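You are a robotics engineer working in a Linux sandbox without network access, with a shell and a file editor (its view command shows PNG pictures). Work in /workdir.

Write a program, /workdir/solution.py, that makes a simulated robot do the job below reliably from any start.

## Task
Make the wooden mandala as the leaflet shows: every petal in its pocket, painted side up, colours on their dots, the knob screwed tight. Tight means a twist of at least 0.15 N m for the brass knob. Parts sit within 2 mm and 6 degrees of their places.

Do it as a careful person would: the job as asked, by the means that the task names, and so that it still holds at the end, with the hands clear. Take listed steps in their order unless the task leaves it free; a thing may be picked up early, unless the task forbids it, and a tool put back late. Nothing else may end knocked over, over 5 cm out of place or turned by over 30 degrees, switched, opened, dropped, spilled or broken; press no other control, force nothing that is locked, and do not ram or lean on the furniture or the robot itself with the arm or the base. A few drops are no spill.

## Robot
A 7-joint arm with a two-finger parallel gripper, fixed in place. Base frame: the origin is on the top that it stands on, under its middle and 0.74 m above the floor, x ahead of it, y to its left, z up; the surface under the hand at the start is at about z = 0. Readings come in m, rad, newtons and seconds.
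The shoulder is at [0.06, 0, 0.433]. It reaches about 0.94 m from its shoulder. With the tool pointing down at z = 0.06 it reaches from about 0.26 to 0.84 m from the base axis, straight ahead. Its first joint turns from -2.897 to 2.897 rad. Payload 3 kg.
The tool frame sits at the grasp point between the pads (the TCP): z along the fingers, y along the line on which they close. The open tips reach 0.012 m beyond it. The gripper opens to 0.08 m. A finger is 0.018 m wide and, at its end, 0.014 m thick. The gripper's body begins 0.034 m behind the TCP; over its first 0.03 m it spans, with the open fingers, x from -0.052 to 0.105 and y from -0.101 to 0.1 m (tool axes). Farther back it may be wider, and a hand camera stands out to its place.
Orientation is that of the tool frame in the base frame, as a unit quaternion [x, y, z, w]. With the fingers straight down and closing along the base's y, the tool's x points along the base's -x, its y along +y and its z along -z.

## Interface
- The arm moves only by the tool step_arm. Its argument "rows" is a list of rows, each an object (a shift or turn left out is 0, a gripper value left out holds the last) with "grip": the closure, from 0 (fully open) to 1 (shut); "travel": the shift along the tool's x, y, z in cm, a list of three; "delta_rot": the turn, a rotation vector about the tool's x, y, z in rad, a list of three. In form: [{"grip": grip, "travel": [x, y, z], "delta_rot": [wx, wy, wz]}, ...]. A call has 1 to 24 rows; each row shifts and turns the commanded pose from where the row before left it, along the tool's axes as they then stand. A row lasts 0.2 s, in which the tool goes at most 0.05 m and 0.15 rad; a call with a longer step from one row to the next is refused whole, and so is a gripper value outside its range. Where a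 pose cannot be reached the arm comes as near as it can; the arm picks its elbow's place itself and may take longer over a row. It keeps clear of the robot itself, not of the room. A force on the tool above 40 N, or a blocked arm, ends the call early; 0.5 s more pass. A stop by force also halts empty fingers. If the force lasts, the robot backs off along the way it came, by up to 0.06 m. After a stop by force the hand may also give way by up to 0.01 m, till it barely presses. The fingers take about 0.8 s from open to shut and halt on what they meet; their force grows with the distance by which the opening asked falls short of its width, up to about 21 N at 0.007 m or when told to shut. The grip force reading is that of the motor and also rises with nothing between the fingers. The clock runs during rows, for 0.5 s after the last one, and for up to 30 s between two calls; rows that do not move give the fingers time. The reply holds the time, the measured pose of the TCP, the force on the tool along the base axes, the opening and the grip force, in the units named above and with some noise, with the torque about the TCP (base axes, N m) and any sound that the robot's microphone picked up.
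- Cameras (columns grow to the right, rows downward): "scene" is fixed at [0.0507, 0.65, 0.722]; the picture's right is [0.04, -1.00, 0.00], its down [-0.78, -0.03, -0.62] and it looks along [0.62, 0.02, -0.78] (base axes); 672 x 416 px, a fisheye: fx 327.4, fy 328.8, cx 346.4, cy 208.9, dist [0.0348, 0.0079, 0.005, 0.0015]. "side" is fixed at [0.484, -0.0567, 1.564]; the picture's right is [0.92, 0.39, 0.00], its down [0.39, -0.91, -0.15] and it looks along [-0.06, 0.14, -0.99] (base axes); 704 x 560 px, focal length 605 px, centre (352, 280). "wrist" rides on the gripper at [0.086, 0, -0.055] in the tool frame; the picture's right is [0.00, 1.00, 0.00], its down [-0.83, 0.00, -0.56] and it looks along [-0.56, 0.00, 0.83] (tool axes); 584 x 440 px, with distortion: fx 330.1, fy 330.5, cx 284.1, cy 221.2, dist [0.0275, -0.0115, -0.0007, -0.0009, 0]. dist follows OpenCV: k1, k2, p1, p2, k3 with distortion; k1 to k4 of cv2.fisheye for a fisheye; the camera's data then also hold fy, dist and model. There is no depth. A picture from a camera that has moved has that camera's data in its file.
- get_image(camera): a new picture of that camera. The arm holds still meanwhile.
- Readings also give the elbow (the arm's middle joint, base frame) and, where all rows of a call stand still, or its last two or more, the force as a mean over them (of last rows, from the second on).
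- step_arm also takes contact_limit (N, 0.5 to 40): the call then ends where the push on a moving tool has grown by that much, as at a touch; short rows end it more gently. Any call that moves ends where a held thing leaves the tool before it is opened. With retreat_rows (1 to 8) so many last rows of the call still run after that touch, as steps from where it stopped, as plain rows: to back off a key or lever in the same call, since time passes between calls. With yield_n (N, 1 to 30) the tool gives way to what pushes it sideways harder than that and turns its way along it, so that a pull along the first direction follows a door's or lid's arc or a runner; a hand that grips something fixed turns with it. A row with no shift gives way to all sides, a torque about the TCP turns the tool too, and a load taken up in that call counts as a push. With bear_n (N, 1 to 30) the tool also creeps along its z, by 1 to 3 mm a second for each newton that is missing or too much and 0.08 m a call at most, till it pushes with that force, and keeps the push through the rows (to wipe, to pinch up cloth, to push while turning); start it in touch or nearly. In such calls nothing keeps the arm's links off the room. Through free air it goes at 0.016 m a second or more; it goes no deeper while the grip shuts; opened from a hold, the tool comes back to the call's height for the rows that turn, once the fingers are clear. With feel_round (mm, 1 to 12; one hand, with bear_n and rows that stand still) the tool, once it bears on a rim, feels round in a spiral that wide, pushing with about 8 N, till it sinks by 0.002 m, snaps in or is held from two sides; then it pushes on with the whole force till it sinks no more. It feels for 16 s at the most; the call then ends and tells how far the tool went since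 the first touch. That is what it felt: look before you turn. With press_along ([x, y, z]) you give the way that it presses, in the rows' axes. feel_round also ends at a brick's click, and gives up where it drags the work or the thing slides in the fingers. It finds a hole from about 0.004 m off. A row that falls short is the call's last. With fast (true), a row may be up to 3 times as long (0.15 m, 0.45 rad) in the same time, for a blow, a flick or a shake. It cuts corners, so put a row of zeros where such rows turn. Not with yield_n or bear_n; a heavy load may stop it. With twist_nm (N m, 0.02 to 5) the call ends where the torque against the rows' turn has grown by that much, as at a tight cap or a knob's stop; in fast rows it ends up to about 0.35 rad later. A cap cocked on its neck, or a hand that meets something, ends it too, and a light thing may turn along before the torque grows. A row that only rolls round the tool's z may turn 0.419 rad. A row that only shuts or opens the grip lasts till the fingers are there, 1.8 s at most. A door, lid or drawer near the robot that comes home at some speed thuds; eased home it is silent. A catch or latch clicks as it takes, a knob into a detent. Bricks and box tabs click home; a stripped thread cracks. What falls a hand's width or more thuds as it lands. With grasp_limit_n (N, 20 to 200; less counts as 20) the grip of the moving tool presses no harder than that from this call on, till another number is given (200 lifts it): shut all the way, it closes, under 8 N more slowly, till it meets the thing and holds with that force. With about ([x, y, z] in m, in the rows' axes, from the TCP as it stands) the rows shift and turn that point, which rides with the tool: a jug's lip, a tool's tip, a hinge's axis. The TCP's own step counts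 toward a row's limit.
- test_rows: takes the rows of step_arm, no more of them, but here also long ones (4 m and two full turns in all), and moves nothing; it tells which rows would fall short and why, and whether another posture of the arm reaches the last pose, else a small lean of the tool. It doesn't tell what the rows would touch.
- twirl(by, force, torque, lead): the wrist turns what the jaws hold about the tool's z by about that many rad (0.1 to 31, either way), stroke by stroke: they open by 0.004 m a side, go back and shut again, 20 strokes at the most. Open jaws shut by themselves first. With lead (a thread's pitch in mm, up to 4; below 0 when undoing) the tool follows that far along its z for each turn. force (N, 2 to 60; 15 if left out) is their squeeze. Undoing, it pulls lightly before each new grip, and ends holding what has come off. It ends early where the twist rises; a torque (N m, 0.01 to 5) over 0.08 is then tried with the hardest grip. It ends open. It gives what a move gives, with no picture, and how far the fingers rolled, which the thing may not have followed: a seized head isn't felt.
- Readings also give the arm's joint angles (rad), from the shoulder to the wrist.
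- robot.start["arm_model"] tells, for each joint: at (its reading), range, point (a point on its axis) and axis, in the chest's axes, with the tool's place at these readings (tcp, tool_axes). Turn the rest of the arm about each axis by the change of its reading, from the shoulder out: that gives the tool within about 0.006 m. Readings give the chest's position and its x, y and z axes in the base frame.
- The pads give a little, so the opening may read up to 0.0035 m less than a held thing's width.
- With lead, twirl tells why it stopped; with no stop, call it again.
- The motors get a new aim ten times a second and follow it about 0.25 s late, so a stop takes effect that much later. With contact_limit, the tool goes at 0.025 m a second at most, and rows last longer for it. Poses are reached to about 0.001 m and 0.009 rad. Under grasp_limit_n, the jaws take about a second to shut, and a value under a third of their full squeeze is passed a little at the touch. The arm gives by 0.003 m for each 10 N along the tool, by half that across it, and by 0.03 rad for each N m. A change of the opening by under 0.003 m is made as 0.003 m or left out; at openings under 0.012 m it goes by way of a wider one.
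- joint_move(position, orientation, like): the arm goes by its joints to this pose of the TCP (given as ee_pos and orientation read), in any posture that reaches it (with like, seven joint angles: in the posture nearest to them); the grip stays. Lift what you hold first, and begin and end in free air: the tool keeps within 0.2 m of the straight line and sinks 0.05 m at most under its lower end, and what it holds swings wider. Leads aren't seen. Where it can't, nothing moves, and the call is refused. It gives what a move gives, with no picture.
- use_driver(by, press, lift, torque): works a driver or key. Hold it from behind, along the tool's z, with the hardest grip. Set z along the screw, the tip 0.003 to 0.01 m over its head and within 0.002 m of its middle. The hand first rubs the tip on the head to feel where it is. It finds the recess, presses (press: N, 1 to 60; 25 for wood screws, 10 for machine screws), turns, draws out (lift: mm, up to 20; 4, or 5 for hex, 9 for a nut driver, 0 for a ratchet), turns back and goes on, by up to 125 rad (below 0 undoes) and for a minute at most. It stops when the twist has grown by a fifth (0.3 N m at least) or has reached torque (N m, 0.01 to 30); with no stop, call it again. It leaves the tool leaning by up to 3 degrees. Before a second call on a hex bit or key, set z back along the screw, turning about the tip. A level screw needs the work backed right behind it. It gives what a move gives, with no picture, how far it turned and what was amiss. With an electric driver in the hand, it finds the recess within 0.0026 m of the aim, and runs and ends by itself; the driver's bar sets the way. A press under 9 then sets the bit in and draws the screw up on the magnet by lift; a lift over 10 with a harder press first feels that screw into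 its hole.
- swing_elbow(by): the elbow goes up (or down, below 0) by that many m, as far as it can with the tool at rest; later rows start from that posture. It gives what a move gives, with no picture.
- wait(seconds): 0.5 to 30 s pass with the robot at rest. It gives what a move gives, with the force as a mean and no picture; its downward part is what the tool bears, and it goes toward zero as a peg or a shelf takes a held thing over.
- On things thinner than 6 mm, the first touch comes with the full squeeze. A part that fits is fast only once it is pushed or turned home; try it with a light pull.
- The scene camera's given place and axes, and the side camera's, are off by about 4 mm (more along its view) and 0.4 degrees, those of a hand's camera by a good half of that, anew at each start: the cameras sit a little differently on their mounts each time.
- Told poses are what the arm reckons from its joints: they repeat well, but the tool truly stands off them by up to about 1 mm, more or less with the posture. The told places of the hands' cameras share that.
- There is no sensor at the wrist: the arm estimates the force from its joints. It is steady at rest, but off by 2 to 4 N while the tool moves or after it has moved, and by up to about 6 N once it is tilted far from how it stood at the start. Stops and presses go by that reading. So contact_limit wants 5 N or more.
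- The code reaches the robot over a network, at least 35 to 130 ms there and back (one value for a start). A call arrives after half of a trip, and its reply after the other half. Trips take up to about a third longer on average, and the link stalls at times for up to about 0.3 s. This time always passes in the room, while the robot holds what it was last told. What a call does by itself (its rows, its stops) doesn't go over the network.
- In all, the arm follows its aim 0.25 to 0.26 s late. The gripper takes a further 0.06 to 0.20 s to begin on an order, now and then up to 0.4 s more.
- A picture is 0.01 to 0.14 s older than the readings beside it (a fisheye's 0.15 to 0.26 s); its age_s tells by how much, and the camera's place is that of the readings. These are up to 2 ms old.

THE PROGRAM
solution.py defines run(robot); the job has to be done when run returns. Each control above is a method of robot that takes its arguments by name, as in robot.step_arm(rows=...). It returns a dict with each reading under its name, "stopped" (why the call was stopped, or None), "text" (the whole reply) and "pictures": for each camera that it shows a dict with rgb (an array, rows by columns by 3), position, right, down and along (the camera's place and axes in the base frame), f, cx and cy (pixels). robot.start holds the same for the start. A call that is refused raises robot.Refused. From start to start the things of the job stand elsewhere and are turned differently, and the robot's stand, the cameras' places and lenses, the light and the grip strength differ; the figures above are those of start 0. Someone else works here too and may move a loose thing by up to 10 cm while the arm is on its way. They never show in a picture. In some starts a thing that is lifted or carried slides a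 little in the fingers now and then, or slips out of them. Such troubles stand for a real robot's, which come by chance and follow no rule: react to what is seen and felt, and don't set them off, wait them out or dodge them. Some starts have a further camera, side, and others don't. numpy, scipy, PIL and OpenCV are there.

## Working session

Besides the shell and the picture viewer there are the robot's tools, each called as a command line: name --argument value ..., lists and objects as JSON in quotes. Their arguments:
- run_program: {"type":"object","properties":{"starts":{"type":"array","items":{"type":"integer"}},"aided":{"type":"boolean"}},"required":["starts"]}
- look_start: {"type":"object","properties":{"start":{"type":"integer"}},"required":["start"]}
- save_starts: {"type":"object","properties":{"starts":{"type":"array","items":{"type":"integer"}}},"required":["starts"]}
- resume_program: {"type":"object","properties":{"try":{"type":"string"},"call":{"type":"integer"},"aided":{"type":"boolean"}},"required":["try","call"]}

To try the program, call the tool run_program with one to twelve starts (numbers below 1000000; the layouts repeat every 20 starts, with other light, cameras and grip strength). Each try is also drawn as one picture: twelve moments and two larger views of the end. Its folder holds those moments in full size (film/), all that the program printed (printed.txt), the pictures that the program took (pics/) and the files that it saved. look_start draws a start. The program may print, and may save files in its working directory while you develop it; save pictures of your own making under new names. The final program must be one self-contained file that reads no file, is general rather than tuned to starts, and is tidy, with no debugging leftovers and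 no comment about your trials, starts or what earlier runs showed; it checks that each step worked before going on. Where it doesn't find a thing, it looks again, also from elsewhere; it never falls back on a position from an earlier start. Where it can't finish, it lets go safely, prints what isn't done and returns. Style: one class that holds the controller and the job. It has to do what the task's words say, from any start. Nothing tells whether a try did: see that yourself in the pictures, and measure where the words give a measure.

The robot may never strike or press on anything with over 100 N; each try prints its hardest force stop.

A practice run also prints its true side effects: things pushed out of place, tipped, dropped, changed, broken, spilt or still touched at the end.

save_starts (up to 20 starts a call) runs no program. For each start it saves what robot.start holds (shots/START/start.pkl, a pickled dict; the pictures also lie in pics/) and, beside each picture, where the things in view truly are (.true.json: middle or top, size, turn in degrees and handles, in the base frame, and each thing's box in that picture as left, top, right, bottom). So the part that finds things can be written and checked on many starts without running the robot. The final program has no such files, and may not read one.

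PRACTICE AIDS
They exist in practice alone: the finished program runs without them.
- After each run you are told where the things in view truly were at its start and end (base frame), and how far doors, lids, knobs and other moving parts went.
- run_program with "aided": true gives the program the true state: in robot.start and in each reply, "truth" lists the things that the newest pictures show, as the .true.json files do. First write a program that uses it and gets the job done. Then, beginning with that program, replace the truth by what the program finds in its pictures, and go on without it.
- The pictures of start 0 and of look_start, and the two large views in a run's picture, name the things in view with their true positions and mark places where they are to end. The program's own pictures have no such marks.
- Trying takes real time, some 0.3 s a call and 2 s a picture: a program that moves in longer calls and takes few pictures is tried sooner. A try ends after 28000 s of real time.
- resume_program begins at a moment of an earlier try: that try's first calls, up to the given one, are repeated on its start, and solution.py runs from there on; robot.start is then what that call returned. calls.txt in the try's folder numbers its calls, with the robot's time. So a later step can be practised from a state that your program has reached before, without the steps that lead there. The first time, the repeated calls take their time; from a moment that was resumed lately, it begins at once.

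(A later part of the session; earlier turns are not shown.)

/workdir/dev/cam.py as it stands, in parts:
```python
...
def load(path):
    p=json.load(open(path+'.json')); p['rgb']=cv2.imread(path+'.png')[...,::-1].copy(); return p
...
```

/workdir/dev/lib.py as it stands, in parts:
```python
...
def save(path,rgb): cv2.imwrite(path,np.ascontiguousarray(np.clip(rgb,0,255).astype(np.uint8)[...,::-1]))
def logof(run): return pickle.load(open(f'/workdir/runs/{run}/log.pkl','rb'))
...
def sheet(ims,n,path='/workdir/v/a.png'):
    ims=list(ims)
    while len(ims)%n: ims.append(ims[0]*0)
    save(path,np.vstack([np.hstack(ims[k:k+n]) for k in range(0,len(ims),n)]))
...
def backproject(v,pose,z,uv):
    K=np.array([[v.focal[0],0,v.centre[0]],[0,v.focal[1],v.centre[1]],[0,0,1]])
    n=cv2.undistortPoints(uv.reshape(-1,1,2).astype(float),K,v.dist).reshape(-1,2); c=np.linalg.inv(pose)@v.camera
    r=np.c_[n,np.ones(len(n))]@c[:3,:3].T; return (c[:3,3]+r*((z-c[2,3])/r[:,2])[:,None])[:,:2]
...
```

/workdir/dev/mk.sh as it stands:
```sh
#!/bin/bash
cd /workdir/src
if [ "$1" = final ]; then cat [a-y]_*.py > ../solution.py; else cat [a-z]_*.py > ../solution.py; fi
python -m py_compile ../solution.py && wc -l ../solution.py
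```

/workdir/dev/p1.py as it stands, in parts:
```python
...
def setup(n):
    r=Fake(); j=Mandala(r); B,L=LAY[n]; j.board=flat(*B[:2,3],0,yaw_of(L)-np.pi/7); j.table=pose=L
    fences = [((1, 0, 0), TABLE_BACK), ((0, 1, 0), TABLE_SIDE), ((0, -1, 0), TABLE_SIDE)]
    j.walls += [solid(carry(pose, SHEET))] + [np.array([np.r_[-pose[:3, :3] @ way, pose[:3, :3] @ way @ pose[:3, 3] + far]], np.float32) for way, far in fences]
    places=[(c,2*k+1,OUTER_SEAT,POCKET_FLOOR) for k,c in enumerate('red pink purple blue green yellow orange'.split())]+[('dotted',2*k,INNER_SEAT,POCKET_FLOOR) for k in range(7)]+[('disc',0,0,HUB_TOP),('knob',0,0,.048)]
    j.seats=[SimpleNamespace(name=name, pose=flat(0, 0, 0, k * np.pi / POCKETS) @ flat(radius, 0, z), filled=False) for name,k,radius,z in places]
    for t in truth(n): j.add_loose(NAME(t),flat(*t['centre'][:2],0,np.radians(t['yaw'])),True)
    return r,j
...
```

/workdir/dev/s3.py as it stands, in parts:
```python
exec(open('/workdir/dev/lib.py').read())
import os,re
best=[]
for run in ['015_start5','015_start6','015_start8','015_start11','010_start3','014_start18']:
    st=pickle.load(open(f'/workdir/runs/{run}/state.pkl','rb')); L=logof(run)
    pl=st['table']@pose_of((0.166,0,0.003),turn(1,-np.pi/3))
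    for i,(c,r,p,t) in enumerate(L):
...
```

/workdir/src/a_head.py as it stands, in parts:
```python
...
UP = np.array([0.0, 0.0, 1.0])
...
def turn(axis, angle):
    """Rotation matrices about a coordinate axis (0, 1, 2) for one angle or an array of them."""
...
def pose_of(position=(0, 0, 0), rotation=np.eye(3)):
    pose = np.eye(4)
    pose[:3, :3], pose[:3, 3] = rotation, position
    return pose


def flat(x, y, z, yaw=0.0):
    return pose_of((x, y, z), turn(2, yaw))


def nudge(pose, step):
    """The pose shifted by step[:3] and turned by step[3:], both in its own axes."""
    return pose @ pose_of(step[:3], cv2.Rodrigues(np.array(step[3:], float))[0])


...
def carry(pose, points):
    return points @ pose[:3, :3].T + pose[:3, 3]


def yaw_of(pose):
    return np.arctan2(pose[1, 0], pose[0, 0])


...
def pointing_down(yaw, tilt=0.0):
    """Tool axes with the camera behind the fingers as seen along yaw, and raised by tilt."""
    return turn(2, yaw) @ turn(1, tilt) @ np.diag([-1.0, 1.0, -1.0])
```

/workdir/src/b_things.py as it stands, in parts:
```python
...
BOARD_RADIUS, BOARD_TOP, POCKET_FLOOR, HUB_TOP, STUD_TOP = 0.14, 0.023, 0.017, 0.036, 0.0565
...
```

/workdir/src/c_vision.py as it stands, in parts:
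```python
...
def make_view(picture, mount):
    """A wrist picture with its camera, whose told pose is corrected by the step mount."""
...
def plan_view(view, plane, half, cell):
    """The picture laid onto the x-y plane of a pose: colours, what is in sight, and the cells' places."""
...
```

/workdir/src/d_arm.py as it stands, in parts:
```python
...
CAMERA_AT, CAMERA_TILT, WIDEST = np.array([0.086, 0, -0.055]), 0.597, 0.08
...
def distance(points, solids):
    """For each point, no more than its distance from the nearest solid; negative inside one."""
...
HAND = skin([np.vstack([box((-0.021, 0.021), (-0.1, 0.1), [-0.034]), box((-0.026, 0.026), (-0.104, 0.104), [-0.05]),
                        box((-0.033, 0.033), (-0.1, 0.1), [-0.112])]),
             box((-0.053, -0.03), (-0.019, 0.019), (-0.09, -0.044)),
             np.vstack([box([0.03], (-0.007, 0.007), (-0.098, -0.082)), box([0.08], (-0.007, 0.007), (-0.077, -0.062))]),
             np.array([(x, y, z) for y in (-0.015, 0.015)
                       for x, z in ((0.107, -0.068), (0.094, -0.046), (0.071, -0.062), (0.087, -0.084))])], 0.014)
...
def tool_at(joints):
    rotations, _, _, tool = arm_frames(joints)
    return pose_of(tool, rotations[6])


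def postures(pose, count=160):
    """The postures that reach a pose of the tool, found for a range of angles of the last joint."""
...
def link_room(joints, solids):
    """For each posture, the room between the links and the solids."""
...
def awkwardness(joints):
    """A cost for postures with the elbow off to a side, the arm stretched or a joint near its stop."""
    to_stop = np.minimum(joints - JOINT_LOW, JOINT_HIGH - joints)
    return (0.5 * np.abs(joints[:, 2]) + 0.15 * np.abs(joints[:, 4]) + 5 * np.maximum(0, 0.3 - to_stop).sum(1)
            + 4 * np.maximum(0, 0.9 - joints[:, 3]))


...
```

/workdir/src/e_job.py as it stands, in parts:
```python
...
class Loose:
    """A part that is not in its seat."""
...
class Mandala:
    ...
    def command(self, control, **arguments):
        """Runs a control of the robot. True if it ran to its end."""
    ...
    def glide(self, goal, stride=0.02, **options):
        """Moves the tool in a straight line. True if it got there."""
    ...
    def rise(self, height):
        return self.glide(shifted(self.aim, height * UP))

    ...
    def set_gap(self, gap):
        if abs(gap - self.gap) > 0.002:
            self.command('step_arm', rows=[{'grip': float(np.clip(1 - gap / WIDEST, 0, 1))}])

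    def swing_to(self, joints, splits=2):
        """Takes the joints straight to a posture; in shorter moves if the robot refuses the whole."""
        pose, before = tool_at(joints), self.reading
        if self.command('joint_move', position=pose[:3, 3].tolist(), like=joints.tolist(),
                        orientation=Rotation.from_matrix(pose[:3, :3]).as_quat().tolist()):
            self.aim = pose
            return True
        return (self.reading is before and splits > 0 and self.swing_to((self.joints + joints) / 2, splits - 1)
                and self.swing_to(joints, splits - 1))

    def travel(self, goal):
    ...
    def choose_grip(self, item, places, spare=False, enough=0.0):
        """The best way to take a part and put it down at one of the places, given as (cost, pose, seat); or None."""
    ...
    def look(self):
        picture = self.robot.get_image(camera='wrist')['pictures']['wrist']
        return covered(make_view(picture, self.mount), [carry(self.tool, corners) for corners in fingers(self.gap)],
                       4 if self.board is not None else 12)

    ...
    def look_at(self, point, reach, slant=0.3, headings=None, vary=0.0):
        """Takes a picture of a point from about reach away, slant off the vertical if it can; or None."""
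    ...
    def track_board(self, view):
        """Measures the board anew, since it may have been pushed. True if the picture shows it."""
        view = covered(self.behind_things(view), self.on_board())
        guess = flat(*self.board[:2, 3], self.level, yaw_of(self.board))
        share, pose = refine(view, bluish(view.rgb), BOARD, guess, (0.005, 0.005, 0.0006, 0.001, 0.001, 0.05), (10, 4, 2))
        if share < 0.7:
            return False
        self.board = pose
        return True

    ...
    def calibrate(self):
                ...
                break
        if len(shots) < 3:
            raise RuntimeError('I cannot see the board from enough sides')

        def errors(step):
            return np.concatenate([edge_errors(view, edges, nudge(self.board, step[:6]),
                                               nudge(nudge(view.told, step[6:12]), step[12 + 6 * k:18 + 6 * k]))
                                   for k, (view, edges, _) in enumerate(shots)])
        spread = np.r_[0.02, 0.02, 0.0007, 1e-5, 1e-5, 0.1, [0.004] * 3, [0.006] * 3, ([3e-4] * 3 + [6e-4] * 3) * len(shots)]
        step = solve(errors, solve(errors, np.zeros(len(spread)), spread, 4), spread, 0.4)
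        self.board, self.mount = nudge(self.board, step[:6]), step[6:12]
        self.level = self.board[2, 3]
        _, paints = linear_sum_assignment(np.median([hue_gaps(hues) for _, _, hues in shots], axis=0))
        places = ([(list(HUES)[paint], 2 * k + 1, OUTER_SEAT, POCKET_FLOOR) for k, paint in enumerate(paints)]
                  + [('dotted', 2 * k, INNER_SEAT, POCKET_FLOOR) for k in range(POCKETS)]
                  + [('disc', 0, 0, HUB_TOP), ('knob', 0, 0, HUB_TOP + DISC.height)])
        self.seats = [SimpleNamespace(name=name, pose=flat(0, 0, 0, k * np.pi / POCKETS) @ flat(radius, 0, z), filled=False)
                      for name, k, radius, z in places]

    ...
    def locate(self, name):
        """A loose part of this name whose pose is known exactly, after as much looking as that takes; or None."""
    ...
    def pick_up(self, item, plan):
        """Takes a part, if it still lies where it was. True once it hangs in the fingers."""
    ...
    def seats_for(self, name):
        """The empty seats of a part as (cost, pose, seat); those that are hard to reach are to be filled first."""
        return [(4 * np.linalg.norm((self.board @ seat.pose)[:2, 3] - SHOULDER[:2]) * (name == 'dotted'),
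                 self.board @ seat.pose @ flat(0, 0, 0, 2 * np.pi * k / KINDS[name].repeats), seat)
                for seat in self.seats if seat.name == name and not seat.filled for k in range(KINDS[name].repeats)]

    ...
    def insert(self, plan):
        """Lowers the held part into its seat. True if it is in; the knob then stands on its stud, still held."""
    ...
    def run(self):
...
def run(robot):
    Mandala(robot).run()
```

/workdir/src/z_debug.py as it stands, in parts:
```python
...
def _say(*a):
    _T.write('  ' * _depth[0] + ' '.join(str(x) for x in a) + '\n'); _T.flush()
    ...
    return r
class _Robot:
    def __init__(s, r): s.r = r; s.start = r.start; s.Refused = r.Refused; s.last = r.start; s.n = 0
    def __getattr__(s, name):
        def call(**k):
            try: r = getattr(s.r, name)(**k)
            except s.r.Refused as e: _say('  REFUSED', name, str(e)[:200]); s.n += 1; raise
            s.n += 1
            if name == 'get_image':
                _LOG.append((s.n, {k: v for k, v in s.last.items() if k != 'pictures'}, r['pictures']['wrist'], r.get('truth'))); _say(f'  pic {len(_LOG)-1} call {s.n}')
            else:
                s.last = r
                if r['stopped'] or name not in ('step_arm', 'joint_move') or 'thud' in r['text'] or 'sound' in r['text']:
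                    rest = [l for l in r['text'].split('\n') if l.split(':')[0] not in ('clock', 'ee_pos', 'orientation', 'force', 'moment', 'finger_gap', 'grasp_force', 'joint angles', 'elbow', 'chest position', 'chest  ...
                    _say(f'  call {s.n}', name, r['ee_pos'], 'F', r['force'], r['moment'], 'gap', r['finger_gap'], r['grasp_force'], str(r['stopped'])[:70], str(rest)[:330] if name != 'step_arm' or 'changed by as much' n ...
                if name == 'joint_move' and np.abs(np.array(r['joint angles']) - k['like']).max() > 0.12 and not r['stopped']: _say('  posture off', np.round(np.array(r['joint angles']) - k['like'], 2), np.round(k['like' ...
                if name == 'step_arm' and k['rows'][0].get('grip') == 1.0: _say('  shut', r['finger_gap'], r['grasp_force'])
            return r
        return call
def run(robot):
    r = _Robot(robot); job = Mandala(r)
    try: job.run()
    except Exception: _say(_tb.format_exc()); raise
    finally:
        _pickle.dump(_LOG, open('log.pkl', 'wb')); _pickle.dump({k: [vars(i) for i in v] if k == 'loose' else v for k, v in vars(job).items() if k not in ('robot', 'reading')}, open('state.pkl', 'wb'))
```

```bash
cd /workdir/dev; cat > p2.py <<'E'
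from p1 import *
for n in range(20):
    r,j=setup(n); out=[]
    for yaw in np.arange(24)*np.pi/12:
        tool=pose_of(j.board[:3,3]+[0,0,.0615],pointing_down(yaw))
        q=postures(tool); q=q[awkwardness(q).argmin()][None] if len(q) else None
        out.append((distance(carry(tool,HAND),j.walls).min(), link_room(q,j.walls)[0] if q is not None else np.nan))
    out=np.array(out); print(n,j.board[:2,3].round(3),np.nanmin(out,0).round(3),np.isnan(out[:,1]).sum())
E
python p2.py
cd /workdir; python - <<'E'
s=open('src/z_debug.py').read()
s=s.replace("""    try: job.run()
""","""    import os
    try:
        if os.path.exists('/workdir/dev/EXP.py'): exec(open('/workdir/dev/EXP.py').read(), globals()); experiment(job, r)
        else: job.run()
""")
s=s.replace("""        def call(**k):
""","""        def call(**k):
            if s.n > 1300: raise KeyboardInterrupt('too many calls')
""")
s=s.replace("    except Exception: _say","    except KeyboardInterrupt: _say('CAP'); print('CAP')\n    except Exception: _say")
s=s.replace("class _Robot:","""def _restore(job, run):
    st = _pickle.load(open(f'/workdir/runs/{run}/state.pkl', 'rb'))
    for k, v in st.items():
        if k not in ('aim', 'loose', 'held'): setattr(job, k, v)
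    job.loose = [Loose(**i) for i in st['loose']]
class _Robot:""")
open('src/z_debug.py','w').write(s)
s=open('src/e_job.py').read()
s=s.replace("""nudge(self.board, step[:6]),
                                               nudge(nudge(view.told, step[6:12]), step[12 + 6 * k:18 + 6 * k]))""","""nudge(self.board, step[:6]), step[-1],
                                               nudge(nudge(view.told, step[6:12]), step[12 + 6 * k:18 + 6 * k]))""")
s=s.replace("([3e-4] * 3 + [6e-4] * 3) * len(shots)]","([3e-4] * 3 + [6e-4] * 3) * len(shots), 0.4]")
open('src/e_job.py','w').write(s)
E
cat > dev/EXP.py <<'E'
def experiment(job, r):
    _restore(job, '015_start5'); job.loose=[Loose('knob',flat(.491,-.2,0))]
    pl=job.table@pose_of((0.166,0,0.003),turn(1,-np.pi/3))
    # leaflet close-up
    for pt,d in (((0.07,-0.15,0),0.13),((0.07,-0.05,0),0.13)):
        pt=carry(pl,np.array(pt)); h=yaw_of(job.table)
        axes=pointing_down(h,CAMERA_TILT-0.85); eye=pt-d*1.3*(turn(2,h)@[np.sin(.85),0,-np.cos(.85)])
        job.look_at(pt,0.17,0.85,[h])
    item=job.locate('knob'); plan=job.choose_grip(item,job.seats_for('knob'))
    print(job.pick_up(item,plan), job.insert(plan), job.tool[:3,3])
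    job.look()
    def tr(): print([t for t in job.reading.get('truth',[]) if 'knob' in t['name']], job.tool[:3,3], job.reading['text'][-400:])
    for k in range(5):
        job.command('twirl', by=12.0, force=15, torque=0.2, lead=1.25); job.aim=job.tool; job.held=None
        tr(); job.look()
        if job.reading['stopped']: break
    job.rise(0.04); job.look()
    job.look_at(job.board[:3,3]+0.05*UP,0.17,0.85)
E
dev/mk.sh
```

```text
0 [0.479 0.048] [0.093 0.099] 0
1 [ 0.302 -0.027] [0.048 0.064] 0
2 [ 0.368 -0.207] [0.095 0.097] 0
3 [ 0.41 -0.03] [0.106 0.094] 0
4 [ 0.317 -0.3  ] [0.095 0.094] 0
5 [0.302 0.168] [0.048 0.064] 0
6 [ 0.191 -0.231] [0.008 0.053] 0
7 [0.302 0.072] [0.048 0.064] 0
8 [0.299 0.171] [0.045 0.061] 0
9 [0.299 0.177] [0.045 0.061] 0
10 [ 0.32  -0.303] [0.098 0.095] 0
11 [0.296 0.072] [0.042 0.059] 0
12 [ 0.26  -0.159] [0.012 0.059] 0
13 [0.299 0.171] [0.045 0.061] 0
14 [0.305 0.27 ] [0.051 0.067] 0
15 [0.302 0.075] [0.048 0.064] 0
16 [0.302 0.069] [0.048 0.064] 0
17 [ 0.335 -0.09 ] [0.081 0.097] 0
18 [0.407 0.045] [0.097 0.092] 0
19 [ 0.371 -0.303] [0.1   0.101] 0
1450 ../solution.py
```

resume_program --try "015_start5" --call 437 --aided true

```text
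start 5: the program ran to its end; ended at 657 s after 29 calls; force stops 0; side effects: none; picture: runs/016_start5/film.png
truly, at the start (base frame, m): red petal middle [0.338, 0.402, 0.008], turned -25.0 degrees; orange petal middle [0.228, -0.043, 0.008], turned -115.0 degrees; yellow petal middle [0.601, 0.448, 0.008], turned 82.0 degrees; green petal middle [0.327, -0.038, 0.008], turned -5.0 degrees; blue petal middle [0.214, 0.624, 0.008], turned -89.0 degrees; purple petal middle [0.567, -0.109, 0.008], turned -157.0 degrees; pink petal middle [0.355, 0.566, 0.008], turned 103.0 degrees; dotted petal middle [0.245, 0.542, 0.01], turned 16.0 degrees; dotted petal middle [0.314, -0.15, 0.01], turned 138.0 degrees; dotted petal middle [0.232, 0.449, 0.01], turned 35.0 degrees; dotted petal middle [0.178, -0.195, 0.01], turned 18.0 degrees; dotted petal middle [0.485, 0.527, 0.01], turned -130.0 degrees; dotted petal middle [0.404, -0.102, 0.01], turned -98.0 degrees; dotted petal middle [0.356, 0.485, 0.01], turned 77.0 degrees; scalloped disc middle [0.382, -0.259, 0.006], turned -99.0 degrees; brass knob middle [0.493, -0.201, 0.009], turned 149.0 degrees
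truly, at the end (base frame, m): red petal middle [0.402, 0.17, 0.025], turned 0.0 degrees; orange petal middle [0.364, 0.092, 0.025], turned -51.0 degrees; yellow petal middle [0.28, 0.073, 0.025], turned -103.0 degrees; green petal middle [0.212, 0.127, 0.025], turned -154.0 degrees; blue petal middle [0.211, 0.214, 0.025], turned 155.0 degrees; purple petal middle [0.28, 0.268, 0.025], turned 103.0 degrees; pink petal middle [0.364, 0.248, 0.025], turned 51.0 degrees; dotted petal middle [0.313, 0.217, 0.027], turned 77.0 degrees; dotted petal middle [0.313, 0.122, 0.027], turned -77.0 degrees; dotted petal middle [0.253, 0.17, 0.027], turned -180.0 degrees; dotted petal middle [0.272, 0.208, 0.027], turned 129.0 degrees; dotted petal middle [0.272, 0.132, 0.027], turned -128.0 degrees; dotted petal middle [0.346, 0.148, 0.027], turned -26.0 degrees; dotted petal middle [0.346, 0.191, 0.027], turned 27.0 degrees; scalloped disc middle [0.302, 0.17, 0.042], turned -25.0 degrees; brass knob middle [0.302, 0.17, 0.064], turned -50.0 degrees
True False [0.301  0.1695 0.114 ]
[{'name': 'brass knob', 'centre': [0.302, 0.17, 0.064], 'size': [0.028, 0.028, 0.017], 'yaw': -50.0, 'tilt': 0, 'foot_top_z': [0.056, 0.073]}] [0.3021 0.1689 0.1101] 0.93, 0.0, 0.0]
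force: [2.1, 1.7, 2.0]
mean force: [2.11, 1.73, 2.17]
moment: [-0.27, 0.02, 0.02]
finger_gap: 0.0
grasp_force: 2.8
joint angles: [0.077, 0.546, 0.757, 2.681, 1.684, -0.368, -0.183]
elbow: [0.2701, 0.073, 0.6721]
chest position: [-0.0001, -0.0001, 0.433]
chest axes: [[1.0, 0.0, 0.0], [0.0, 1.0, 0.0], [0.0, 0.0, 1.0]]
fingers rolled: 2.269
strokes: 2
stopped: the grip shut on nothing
```

```bash
cd /workdir; cut -c1-230 runs/016_start5/trace.txt; cat > dev/show.py <<'E'
exec(open('/workdir/dev/lib.py').read())
L=logof(sys.argv[1]); sheet([np.asarray(L[int(i)][2]['rgb']) for i in sys.argv[2:]],min(3,len(sys.argv)-2))
E
python dev/show.py 016_start5 0 1 3 4 5 7
```

```text
  - travel [ 0.088  0.336  0.009  2.779  0.118 -0.227 -0.025] = True  cpu 0.2
    pic 0 call 3
- look_at [0.501 0.025 0.064] 0.17 0.85 [0.002416] = view  cpu 0.2
  - travel [ 0.553  0.362 -0.148  2.715  0.296 -0.171  0.12 ] = True  cpu 0.0
    pic 1 call 5
- look_at [0.501 0.125 0.064] 0.17 0.85 [0.002416] = view  cpu 0.0
> locate knob @607.2
    - travel [-0.438  0.551 -0.003  2.19   0.04   0.697  0.048] = True  cpu 0.1
      pic 2 call 8
  - look_at [ 0.491 -0.2    0.01 ] 0.19 = view  cpu 0.2
      fit knob 1.00 <491.7 -201.7 -0.2 y-0.0 l0.0> [ 1.   0.6 -0.   0.  -0.  -0. ]
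  - note_parts view False = None knob*(492,-202) cpu 0.4
< locate = {name=knob pose=<491.7 -201.7 -0.2 y-0.0 l0.0> exact=True misses=0}  cpu 0.6
- choose_grip {name=knob pose=<491.7 -201.7 -0.2 y-0.0 l0.0> exact=True misses=0} list8 = {cost=1.189 grip=<0.0 0.0 13.8 y157.5 l180.0> width=0.028 opening=0.041 pose=<301.3 169.8 48.0 y-70.5 l0.0> rise=[0.    0.    0.052] fall=[0
> pick_up {name=knob pose=<491.7 -201.7 -0.2 y-0.0 l0.0> exact=True misses=0} {cost=1.189 grip=<0.0 0.0 13.8 y157.5 l180.0> width=0.028 opening=0.041 pose=<301.3 169.8 48.0 y-70.5 l0.0> rise=[0.    0.    0.052] fall=[0.    0.    0
  - travel [-0.435  0.625 -0.001  2.373  0.004  0.144 -0.047] = True  cpu 0.0
    pic 3 call 11
      fit knob 0.90 <491.8 -201.4 -0.2 y-0.0 l0.0> [ 0.1  0.3 -0.  -0.   0.   0. ]
  - confirm {name=knob pose=<491.8 -201.4 -0.2 y-0.0 l0.0> exact=True misses=0} view = True  cpu 0.0
    shut 0.0269 31.9
< pick_up = True  cpu 0.1
> insert {cost=1.189 grip=<0.0 0.0 13.8 y157.5 l180.0> width=0.028 opening=0.041 pose=<301.3 169.8 48.0 y-70.5 l0.0> rise=[0.    0.    0.052] fall=[0.    0.    0.052]} @623.0
      REFUSED joint_move it found no way there; nothing moved
  - travel [ 0.467  0.47   0.294  2.499  2.533 -0.231 -0.191] = True  cpu 0.2
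    pic 4 call 21
      fit knob 0.56 <300.2 169.3 101.0 y-70.5 l0.2> [-0.2 -0.8 -0.   0.   0.  -0. ]
  - track_held view = False <-0.1 -0.0 13.0 y157.4 l179.7> world <301.0 169.4 101.0 y-70.5 l0.2> cpu 0.0
< insert = False  cpu 0.2
  pic 5 call 22
  call 23 twirl [0.3021, 0.1689, 0.1101] F [2.1, 1.7, 2.0] [-0.27, 0.02, 0.02] gap 0.0 2.8 the grip shut on nothing ['mean force: [2.11, 1.73, 2.17]', 'fingers rolled: 2.269', 'strokes: 2', 'stopped: the grip shut on nothing']
  pic 6 call 24
  pic 7 call 26
  - travel [ 1.459  0.411 -0.241  2.731  1.928 -0.163 -0.17 ] = True  cpu 0.0
    pic 8 call 29
- look_at [0.301 0.17  0.05 ] 0.17 0.85 = view  cpu 0.1
```

View /workdir/v/a.png

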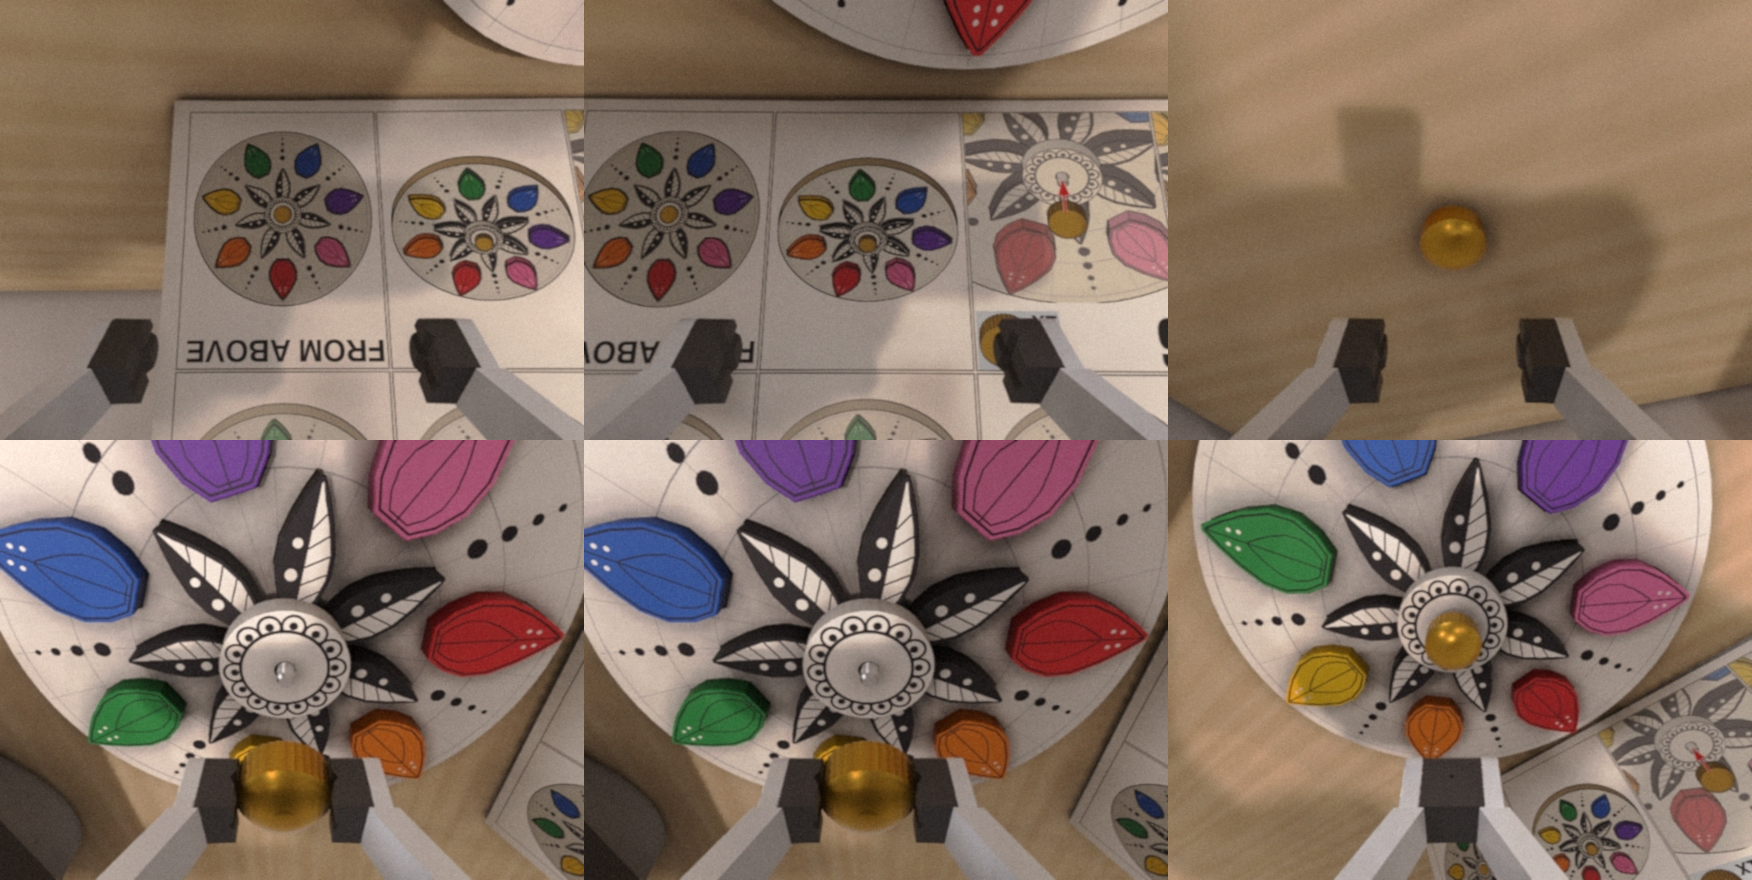

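```bash
cd /workdir; python - <<'E'
exec(open('/workdir/dev/lib.py').read())
L=logof('016_start5'); st=pickle.load(open('/workdir/runs/016_start5/state.pkl','rb'))
pl=st['table']@pose_of((0.166,0,0.003),turn(1,-np.pi/3))
v=make_view(L[0][2],st['mount'])
c=backproject(v,pl,0,np.array([[282.5,215.]]))[0]; print(c)
rgb,_,_=plan_view(v,nudge(pl,np.r_[c,0,0,0,0]),0.02,0.00005)
g=rgb.mean(-1); rgb=(rgb-g.min())/(g.max()-g.min())*255
pol=cv2.warpPolar(rgb.astype(np.float32),(300,801),(400,400),300,cv2.WARP_POLAR_LINEAR)
save('/workdir/v/a.png',np.hstack([rgb,pol]))
pg=pol.mean(-1); a=np.arange(801)/801*2*np.pi
for r in range(90,300,10):
    z14=(pg[:,r]*np.exp(-14j*a)).mean(); z7=(pg[:,r]*np.exp(-7j*a)).mean(); print(r,abs(z14).round(1),np.degrees(np.angle(z14)).round(),abs(z7).round(1),np.degrees(np.angle(z7)).round())
E
```

```text
[ 0.0661 -0.1507]
90 0.6 175.0 1.0 39.0
100 0.4 -41.0 1.4 63.0
110 0.2 38.0 0.8 165.0
120 0.6 117.0 2.1 -132.0
130 1.0 45.0 2.2 -132.0
140 0.7 -11.0 0.8 -132.0
150 1.1 -19.0 0.5 122.0
160 2.7 5.0 0.8 93.0
170 3.5 14.0 0.9 -17.0
180 7.3 22.0 5.6 -51.0
190 15.4 29.0 14.2 -58.0
200 23.2 37.0 24.1 -62.0
210 28.3 41.0 30.5 -64.0
220 28.8 42.0 32.4 -64.0
230 25.9 39.0 29.8 -65.0
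240 22.4 32.0 23.9 -67.0
250 20.6 24.0 17.8 -70.0
260 20.9 24.0 17.2 -71.0
270 22.8 32.0 22.0 -63.0
280 25.9 41.0 28.9 -54.0
290 29.4 48.0 34.8 -49.0
```

View /workdir/v/a.png

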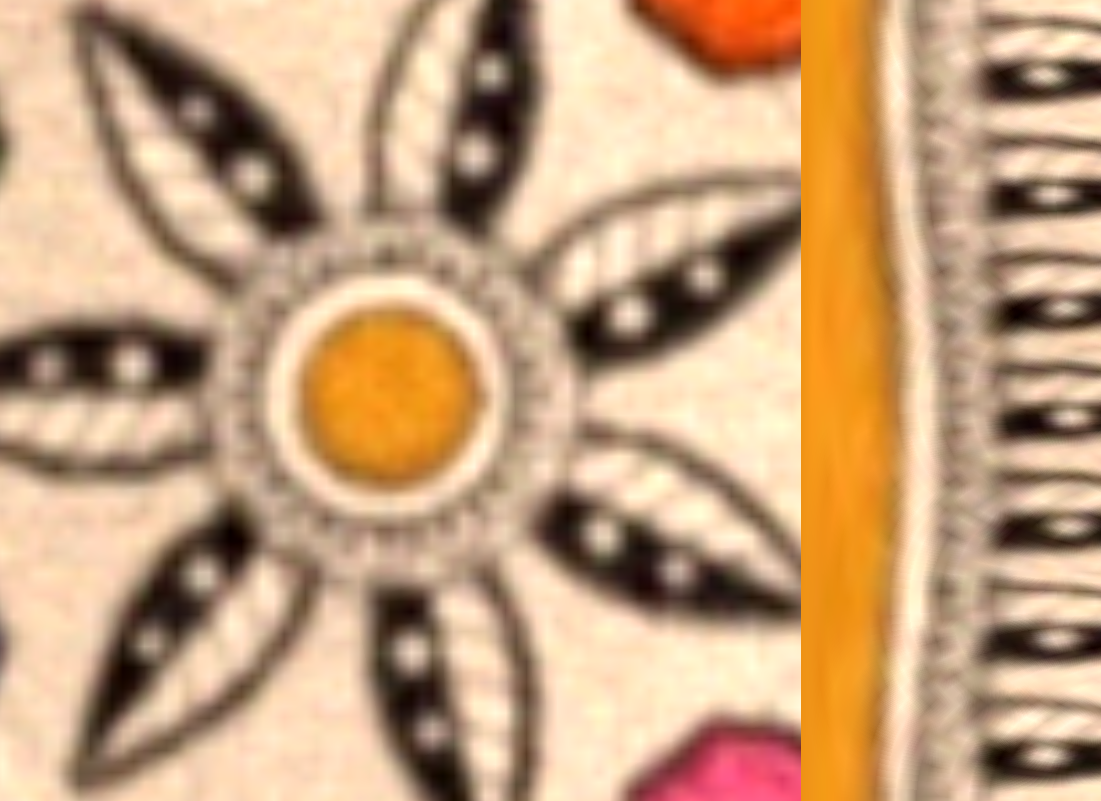

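```bash
cd /workdir; python - <<'E'
exec(open('/workdir/dev/lib.py').read())
L=logof('016_start5'); st=pickle.load(open('/workdir/runs/016_start5/state.pkl','rb'))
pl=st['table']@pose_of((0.166,0,0.003),turn(1,-np.pi/3))
v=make_view(L[1][2],st['mount'])
c=backproject(v,pl,0,np.array([[479,178.]]))[0]; print(c)
rgb,_,_=plan_view(v,nudge(pl,np.r_[c,0,0,0,0]),0.05,0.0001)
g=rgb.mean(-1); rgb=(rgb-np.percentile(g,1))/(np.percentile(g,99)-np.percentile(g,1))*255
save('/workdir/v/a.png',np.rot90(rgb[::-1],1))
E
```

```text
[0.0458 0.0513]
```

View /workdir/v/a.png

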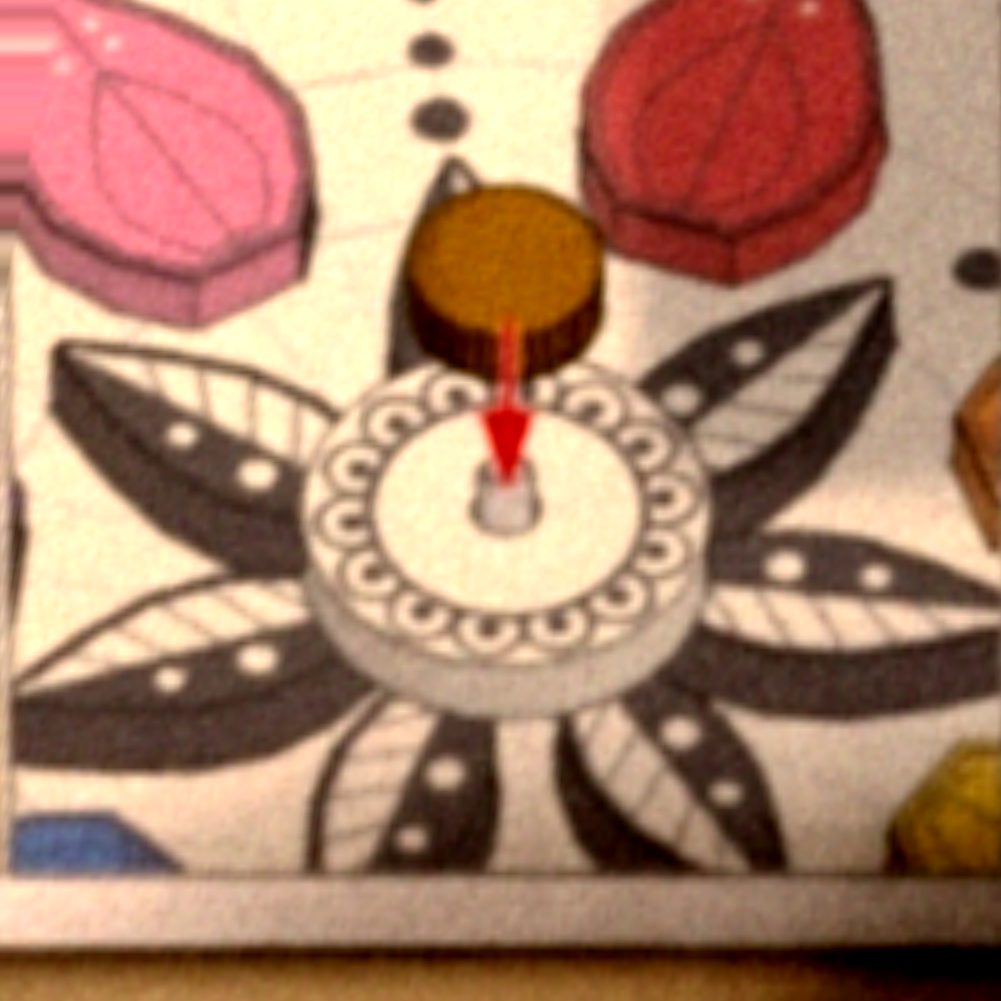

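```bash
cd /workdir; grep -n -B6 -A3 "REFUSED" runs/015_start11/trace.txt | cut -c1-200 | head -90; grep -c REFUSED runs/01[56]*/trace.txt; head -c 1500 runs/015_start11/calls.txt
```

```text
69-      pic 12 call 30
70-        fit green 1.00 <355.3 -121.8 -0.4 y-106.1 l0.1> [ 0.2  0.   0.2  0.3 -1.3 -0. ]
71-    - confirm {name=green pose=<355.3 -121.8 -0.4 y-106.1 l0.0> exact=True misses=0} view = True  cpu 0.0
72-      shut 0.0407 41.7
73-  < pick_up = True  cpu 0.1
74-  > insert {cost=2.204 grip=<-7.0 0.0 21.3 y-0.0 l162.8> width=0.0412 opening=0.0542 pose=<212.2 26.8 17.6 y-154.4 l0.0> rise=[0.    0.    0.052] fall=[0.    0.    0.052]} @56.1
75:        REFUSED joint_move it found no way there; nothing moved
76:        REFUSED joint_move it found no way there; nothing moved
77:        REFUSED joint_move it found no way there; nothing moved
78:        REFUSED joint_move it found no way there; nothing moved
79:        REFUSED joint_move it found no way there; nothing moved
80:        REFUSED joint_move it found no way there; nothing moved
81:        REFUSED joint_move it found no way there; nothing moved
82:        REFUSED joint_move it found no way there; nothing moved
83:        REFUSED joint_move it found no way there; nothing moved
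84-    - travel [ 0.183  0.581  0.246  2.665  2.539 -0.256 -2.568] = False  cpu 0.1
85-  < insert = False  cpu 0.1
86-  > lay_aside @65.3
--
135-      pic 18 call 87
136-        fit yellow 1.00 <100.1 257.4 -0.7 y-95.9 l0.0> [-0.6 -0.2  0.1  0.6  0.4 -0.5]
137-    - confirm {name=yellow pose=<100.1 257.4 -0.7 y-95.9 l0.0> exact=True misses=0} view = True  cpu 0.0
138-      shut 0.0407 41.8
139-  < pick_up = True  cpu 0.1
140-  > insert {cost=2.613 grip=<-7.0 0.0 21.9 y-0.0 l154.2> width=0.0412 opening=0.0542 pose=<279.9 -28.3 17.1 y-103.0 l0.1> rise=[0.    0.    0.052] fall=[0.    0.    0.052]} @125.8
141:        REFUSED joint_move it found no way there; nothing moved
142-        posture off [-0.05 -0.01  0.07  0.03 -0.12 -0.02  0.13] [ 0.68  0.67 -0.13  2.62  2.24 -0.29 -3.  ]
143-    - travel [ 0.683  0.668 -0.126  2.62   2.243 -0.295 -3.   ] = True  cpu 0.4
144-      pic 19 call 98
--
381-      pic 47 call 286
382-        fit dotted 1.00 <348.0 -198.4 -0.2 y-22.1 l0.2> [ 0.6 -0.  -0.2  0.6 -3.2 -0. ]
383-    - confirm {name=dotted pose=<348.0 -198.4 -0.2 y-22.1 l0.0> exact=True misses=0} view = True  cpu 0.0
384-      shut 0.0223 41.9
385-  < pick_up = True  cpu 0.1
386-  > insert {cost=2.183 grip=<1.5 0.0 19.6 y180.0 l180.0> width=0.023 opening=0.036 pose=<271.5 32.3 17.2 y-128.7 l0.1> rise=[0.    0.    0.052] fall=[0.    0.    0.052]} @405.2
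387:        REFUSED joint_move it found no way there; nothing moved
388-    - travel [ 0.503  0.443 -0.083  2.748  2.469  0.061  0.205] = True  cpu 0.0
389-      pic 48 call 295
390-        fit dotted 1.00 <271.6 31.6 69.5 y-128.8 l0.6> [ 0.5  0.5 -0.1  5.1 -7.7 -1.6]
--
407-      pic 50 call 308
408-        fit dotted 1.00 <222.2 -291.4 0.0 y28.4 l0.1> [ 0.4  0.5  0.1  0.4 -1.5 -5.2]
409-    - confirm {name=dotted pose=<222.2 -291.4 0.0 y28.4 l0.0> exact=True misses=0} view = True  cpu 0.0
410-      shut 0.0223 41.7
411-  < pick_up = True  cpu 0.1
412-  > insert {cost=2.418 grip=<1.5 0.0 19.6 y180.0 l180.0> width=0.023 opening=0.036 pose=<253.6 70.1 17.0 y179.8 l0.1> rise=[0.    0.    0.052] fall=[0.    0.    0.052]} @434.7
413:        REFUSED joint_move it found no way there; nothing moved
414-    - travel [-0.103  0.442  0.144  2.779 -2.449  0.095 -0.659] = True  cpu 0.0
415-      pic 51 call 317
416-        fit dotted 1.00 <253.1 70.1 69.6 y-179.9 l0.6> [ 0.7  0.5  0.1  2.8 -7.4  0.7]
runs/015_start11/trace.txt:12
runs/015_start5/trace.txt:1
runs/015_start6/trace.txt:3
runs/015_start8/trace.txt:1
runs/016_start5/trace.txt:1
1 1.6 s step_arm
2 3.8 s joint_move
3 3.8 s get_image
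4 7.0 s joint_move
5 7.0 s get_image
6 11.1 s joint_move
7 11.2 s get_image
8 13.2 s joint_move
9 13.3 s get_image
10 16.3 s joint_move
11 16.4 s get_image
12 20.2 s joint_move
13 20.2 s get_image
14 23.0 s joint_move
15 23.1 s get_image
16 25.6 s joint_move
17 25.7 s get_image
18 29.3 s joint_move
19 31.4 s joint_move
20 31.5 s get_image
21 34.0 s joint_move
22 34.1 s get_image
23 37.3 s joint_move
24 39.4 s joint_move
25 39.4 s get_image
26 43.7 s joint_move
27 43.8 s get_image
28 47.3 s step_arm
29 48.5 s joint_move
30 48.6 s get_image
31 49.4 s step_arm
32 52.6 s step_arm
33 53.4 s step_arm
34 54.9 s step_arm
35 56.1 s step_arm
36 57.5 s joint_move
37 58.6 s joint_move
38 60.5 s step_arm
39 61.4 s joint_move
40 63.3 s step_arm
41 65.3 s step_arm
42 67.1 s joint_move
43 68.7 s joint_move
44 72.1 s step_arm
45 73.9 s step_arm
46 74.7 s step_arm
47 76.1 s step_arm
48 77.3 s step_arm
49 78.6 s step_arm
50 79.8 s joint_move
51 79.9 s get_image
52 82.6 s step_arm
53 86.5 s joint_move
54 86.6 s get_image
55 87.4 s step_arm
56 90.7 s step_arm
57 91.5 s step_arm
58 93.0 s step_arm
59 94.1 s step_arm
60 96.9 s joint_move
61 97.0 s get_image
62 97.8 s step_arm
63 100.4 s step_arm
64 101.2 s step_arm
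65 102.0 s step_arm
66 102.7 s step_arm
67 103.5 s step_arm
68 105.5 s step_arm
69 106.5 s step_arm
70 107.7 s step_arm
71 107.8 s get_image
72 108.9 s step_arm
73 110.5 s joint_move
74 112.1 s joint_move
75 112.1 s get_image
76 114.1
```

```bash
cd /workdir; python - <<'E'
s=open('src/e_job.py').read()
def rep(a,b):
    global s
    assert s.count(a)==1,(s.count(a),a)
    s=s.replace(a,b)
rep("""        return (self.reading is before and splits > 0 and self.swing_to((self.joints + joints) / 2, splits - 1)
                and self.swing_to(joints, splits - 1))
""","""        if self.reading is not before:
            return False
        if splits:
            return self.swing_to((self.joints + joints) / 2, splits - 1) and self.swing_to(joints, splits - 1)
        return all(self.glide(tool_at(between)) for between in np.linspace(self.joints, joints, 4)[1:])
""")
rep("""in shorter moves if the robot refuses the whole.""","""in shorter moves, and at last in rows, if the robot refuses.""")
rep("""[('disc', 0, 0, HUB_TOP), ('knob'""","""[('disc', 0.5, 0, HUB_TOP), ('knob'""")
rep("""        if share < 0.7:
            return False
        self.held.pose""","""        if share < (0.35 if name == 'knob' else 0.7):
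            return False
        self.held.pose""")
open('src/e_job.py','w').write(s)
E
cat > dev/EXP.py <<'E'
def experiment(job, r):
    _restore(job, '015_start5'); job.loose=[Loose('knob',flat(.491,-.2,0))]
    item=job.locate('knob'); plan=job.choose_grip(item,job.seats_for('knob'))
    if not (job.pick_up(item,plan) and job.insert(plan)): return
    job.look()
    def tr(): print([t for t in job.reading.get('truth',[]) if 'knob' in t['name']], job.tool[:3,3], job.reading['text'][-100:])
    for k in range(5):
        job.command('twirl', by=12.0, force=15, torque=0.25, lead=1.25); job.aim=job.tool; job.held=None
        tr(); job.look()
        if job.reading['stopped']: break
    job.command('step_arm',rows=[{'grip':1.0}]); 
    for k in range(8):
        job.command('step_arm',rows=[{'delta_rot':[0,0,0.03]}]); print(job.reading['moment'],np.degrees(yaw_of(job.tool)))
    job.look()
    job.set_gap(0.042); job.aim=job.tool
    job.rise(0.04); job.look()
    job.look_at(job.board[:3,3]+0.05*UP,0.17,0.85)
E
dev/mk.sh
```

```text
1453 ../solution.py
```

resume_program --try "015_start5" --call 437 --aided true

```text
start 5: the program ran to its end; ended at 819 s after 47 calls; force stops 0; side effects: none; picture: runs/017_start5/film.png
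truly, at the start (base frame, m): red petal middle [0.338, 0.402, 0.008], turned -25.0 degrees; orange petal middle [0.228, -0.043, 0.008], turned -115.0 degrees; yellow petal middle [0.601, 0.448, 0.008], turned 82.0 degrees; green petal middle [0.327, -0.038, 0.008], turned -5.0 degrees; blue petal middle [0.214, 0.624, 0.008], turned -89.0 degrees; purple petal middle [0.567, -0.109, 0.008], turned -157.0 degrees; pink petal middle [0.355, 0.566, 0.008], turned 103.0 degrees; dotted petal middle [0.245, 0.542, 0.01], turned 16.0 degrees; dotted petal middle [0.314, -0.15, 0.01], turned 138.0 degrees; dotted petal middle [0.232, 0.449, 0.01], turned 35.0 degrees; dotted petal middle [0.178, -0.195, 0.01], turned 18.0 degrees; dotted petal middle [0.485, 0.527, 0.01], turned -130.0 degrees; dotted petal middle [0.404, -0.102, 0.01], turned -98.0 degrees; dotted petal middle [0.356, 0.485, 0.01], turned 77.0 degrees; scalloped disc middle [0.382, -0.259, 0.006], turned -99.0 degrees; brass knob middle [0.493, -0.201, 0.009], turned 149.0 degrees
truly, at the end (base frame, m): red petal middle [0.393, 0.171, 0.025], turned -2.0 degrees; orange petal middle [0.353, 0.094, 0.025], turned -53.0 degrees; yellow petal middle [0.268, 0.077, 0.025], turned -105.0 degrees; green petal middle [0.202, 0.133, 0.025], turned -156.0 degrees; blue petal middle [0.204, 0.221, 0.025], turned 153.0 degrees; purple petal middle [0.274, 0.273, 0.025], turned 101.0 degrees; pink petal middle [0.358, 0.25, 0.025], turned 50.0 degrees; dotted petal middle [0.306, 0.221, 0.027], turned 75.0 degrees; dotted petal middle [0.303, 0.125, 0.027], turned -79.0 degrees; dotted petal middle [0.245, 0.176, 0.027], turned 178.0 degrees; dotted petal middle [0.264, 0.213, 0.027], turned 127.0 degrees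; dotted petal middle [0.262, 0.137, 0.027], turned -130.0 degrees; dotted petal middle [0.337, 0.151, 0.027], turned -27.0 degrees; dotted petal middle [0.338, 0.194, 0.027], turned 25.0 degrees; scalloped disc middle [0.293, 0.174, 0.042], turned -27.0 degrees; brass knob middle [0.293, 0.174, 0.057], turned 61.0 degrees
[{'name': 'brass knob', 'centre': [0.3, 0.171, 0.062], 'size': [0.028, 0.028, 0.017], 'yaw': 112.0, 'tilt': 0, 'foot_top_z': [0.054, 0.071]}] [0.2997 0.1705 0.0672] 3]
chest axes: [[1.0, 0.0, 0.0], [0.0, 1.0, 0.0], [0.0, 0.0, 1.0]]
fingers rolled: 12.008
strokes: 6
[{'name': 'brass knob', 'centre': [0.298, 0.172, 0.06], 'size': [0.028, 0.028, 0.017], 'yaw': 148.0, 'tilt': 0, 'foot_top_z': [0.051, 0.068]}] [0.297  0.1717 0.0653] 3]
chest axes: [[1.0, 0.0, 0.0], [0.0, 1.0, 0.0], [0.0, 0.0, 1.0]]
fingers rolled: 12.008
strokes: 5
[{'name': 'brass knob', 'centre': [0.294, 0.174, 0.057], 'size': [0.028, 0.028, 0.017], 'yaw': -178.0, 'tilt': 0, 'foot_top_z': [0.049, 0.066]}] [0.2935 0.1733 0.0626] 3]
chest axes: [[1.0, 0.0, 0.0], [0.0, 1.0, 0.0], [0.0, 0.0, 1.0]]
fingers rolled: 12.008
strokes: 5
[{'name': 'brass knob', 'centre': [0.293, 0.174, 0.057], 'size': [0.028, 0.028, 0.017], 'yaw': 62.0, 'tilt': 0, 'foot_top_z': [0.048, 0.065]}] [0.2934 0.1735 0.0634]  1.0]]
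fingers rolled: 2.461
strokes: 4
stopped: the twist at the wrist rose to the torque asked for
[-0.2, -0.15, 0.24] 57.897928903895384
[0.06, -0.01, 0.39] 56.050822124509544
[-0.29, -0.37, 0.55] 54.257718129142255
[0.05, 0.06, 0.51] 52.822932234537824
[-0.23, -0.27, 0.42] 50.92667911274483
[0.01, 0.21, 0.2] 49.18239151198545
[-0.03, -0.02, 0.24] 47.38991344312808
[-0.07, 0.04, 0.21] 45.539415420738855
```

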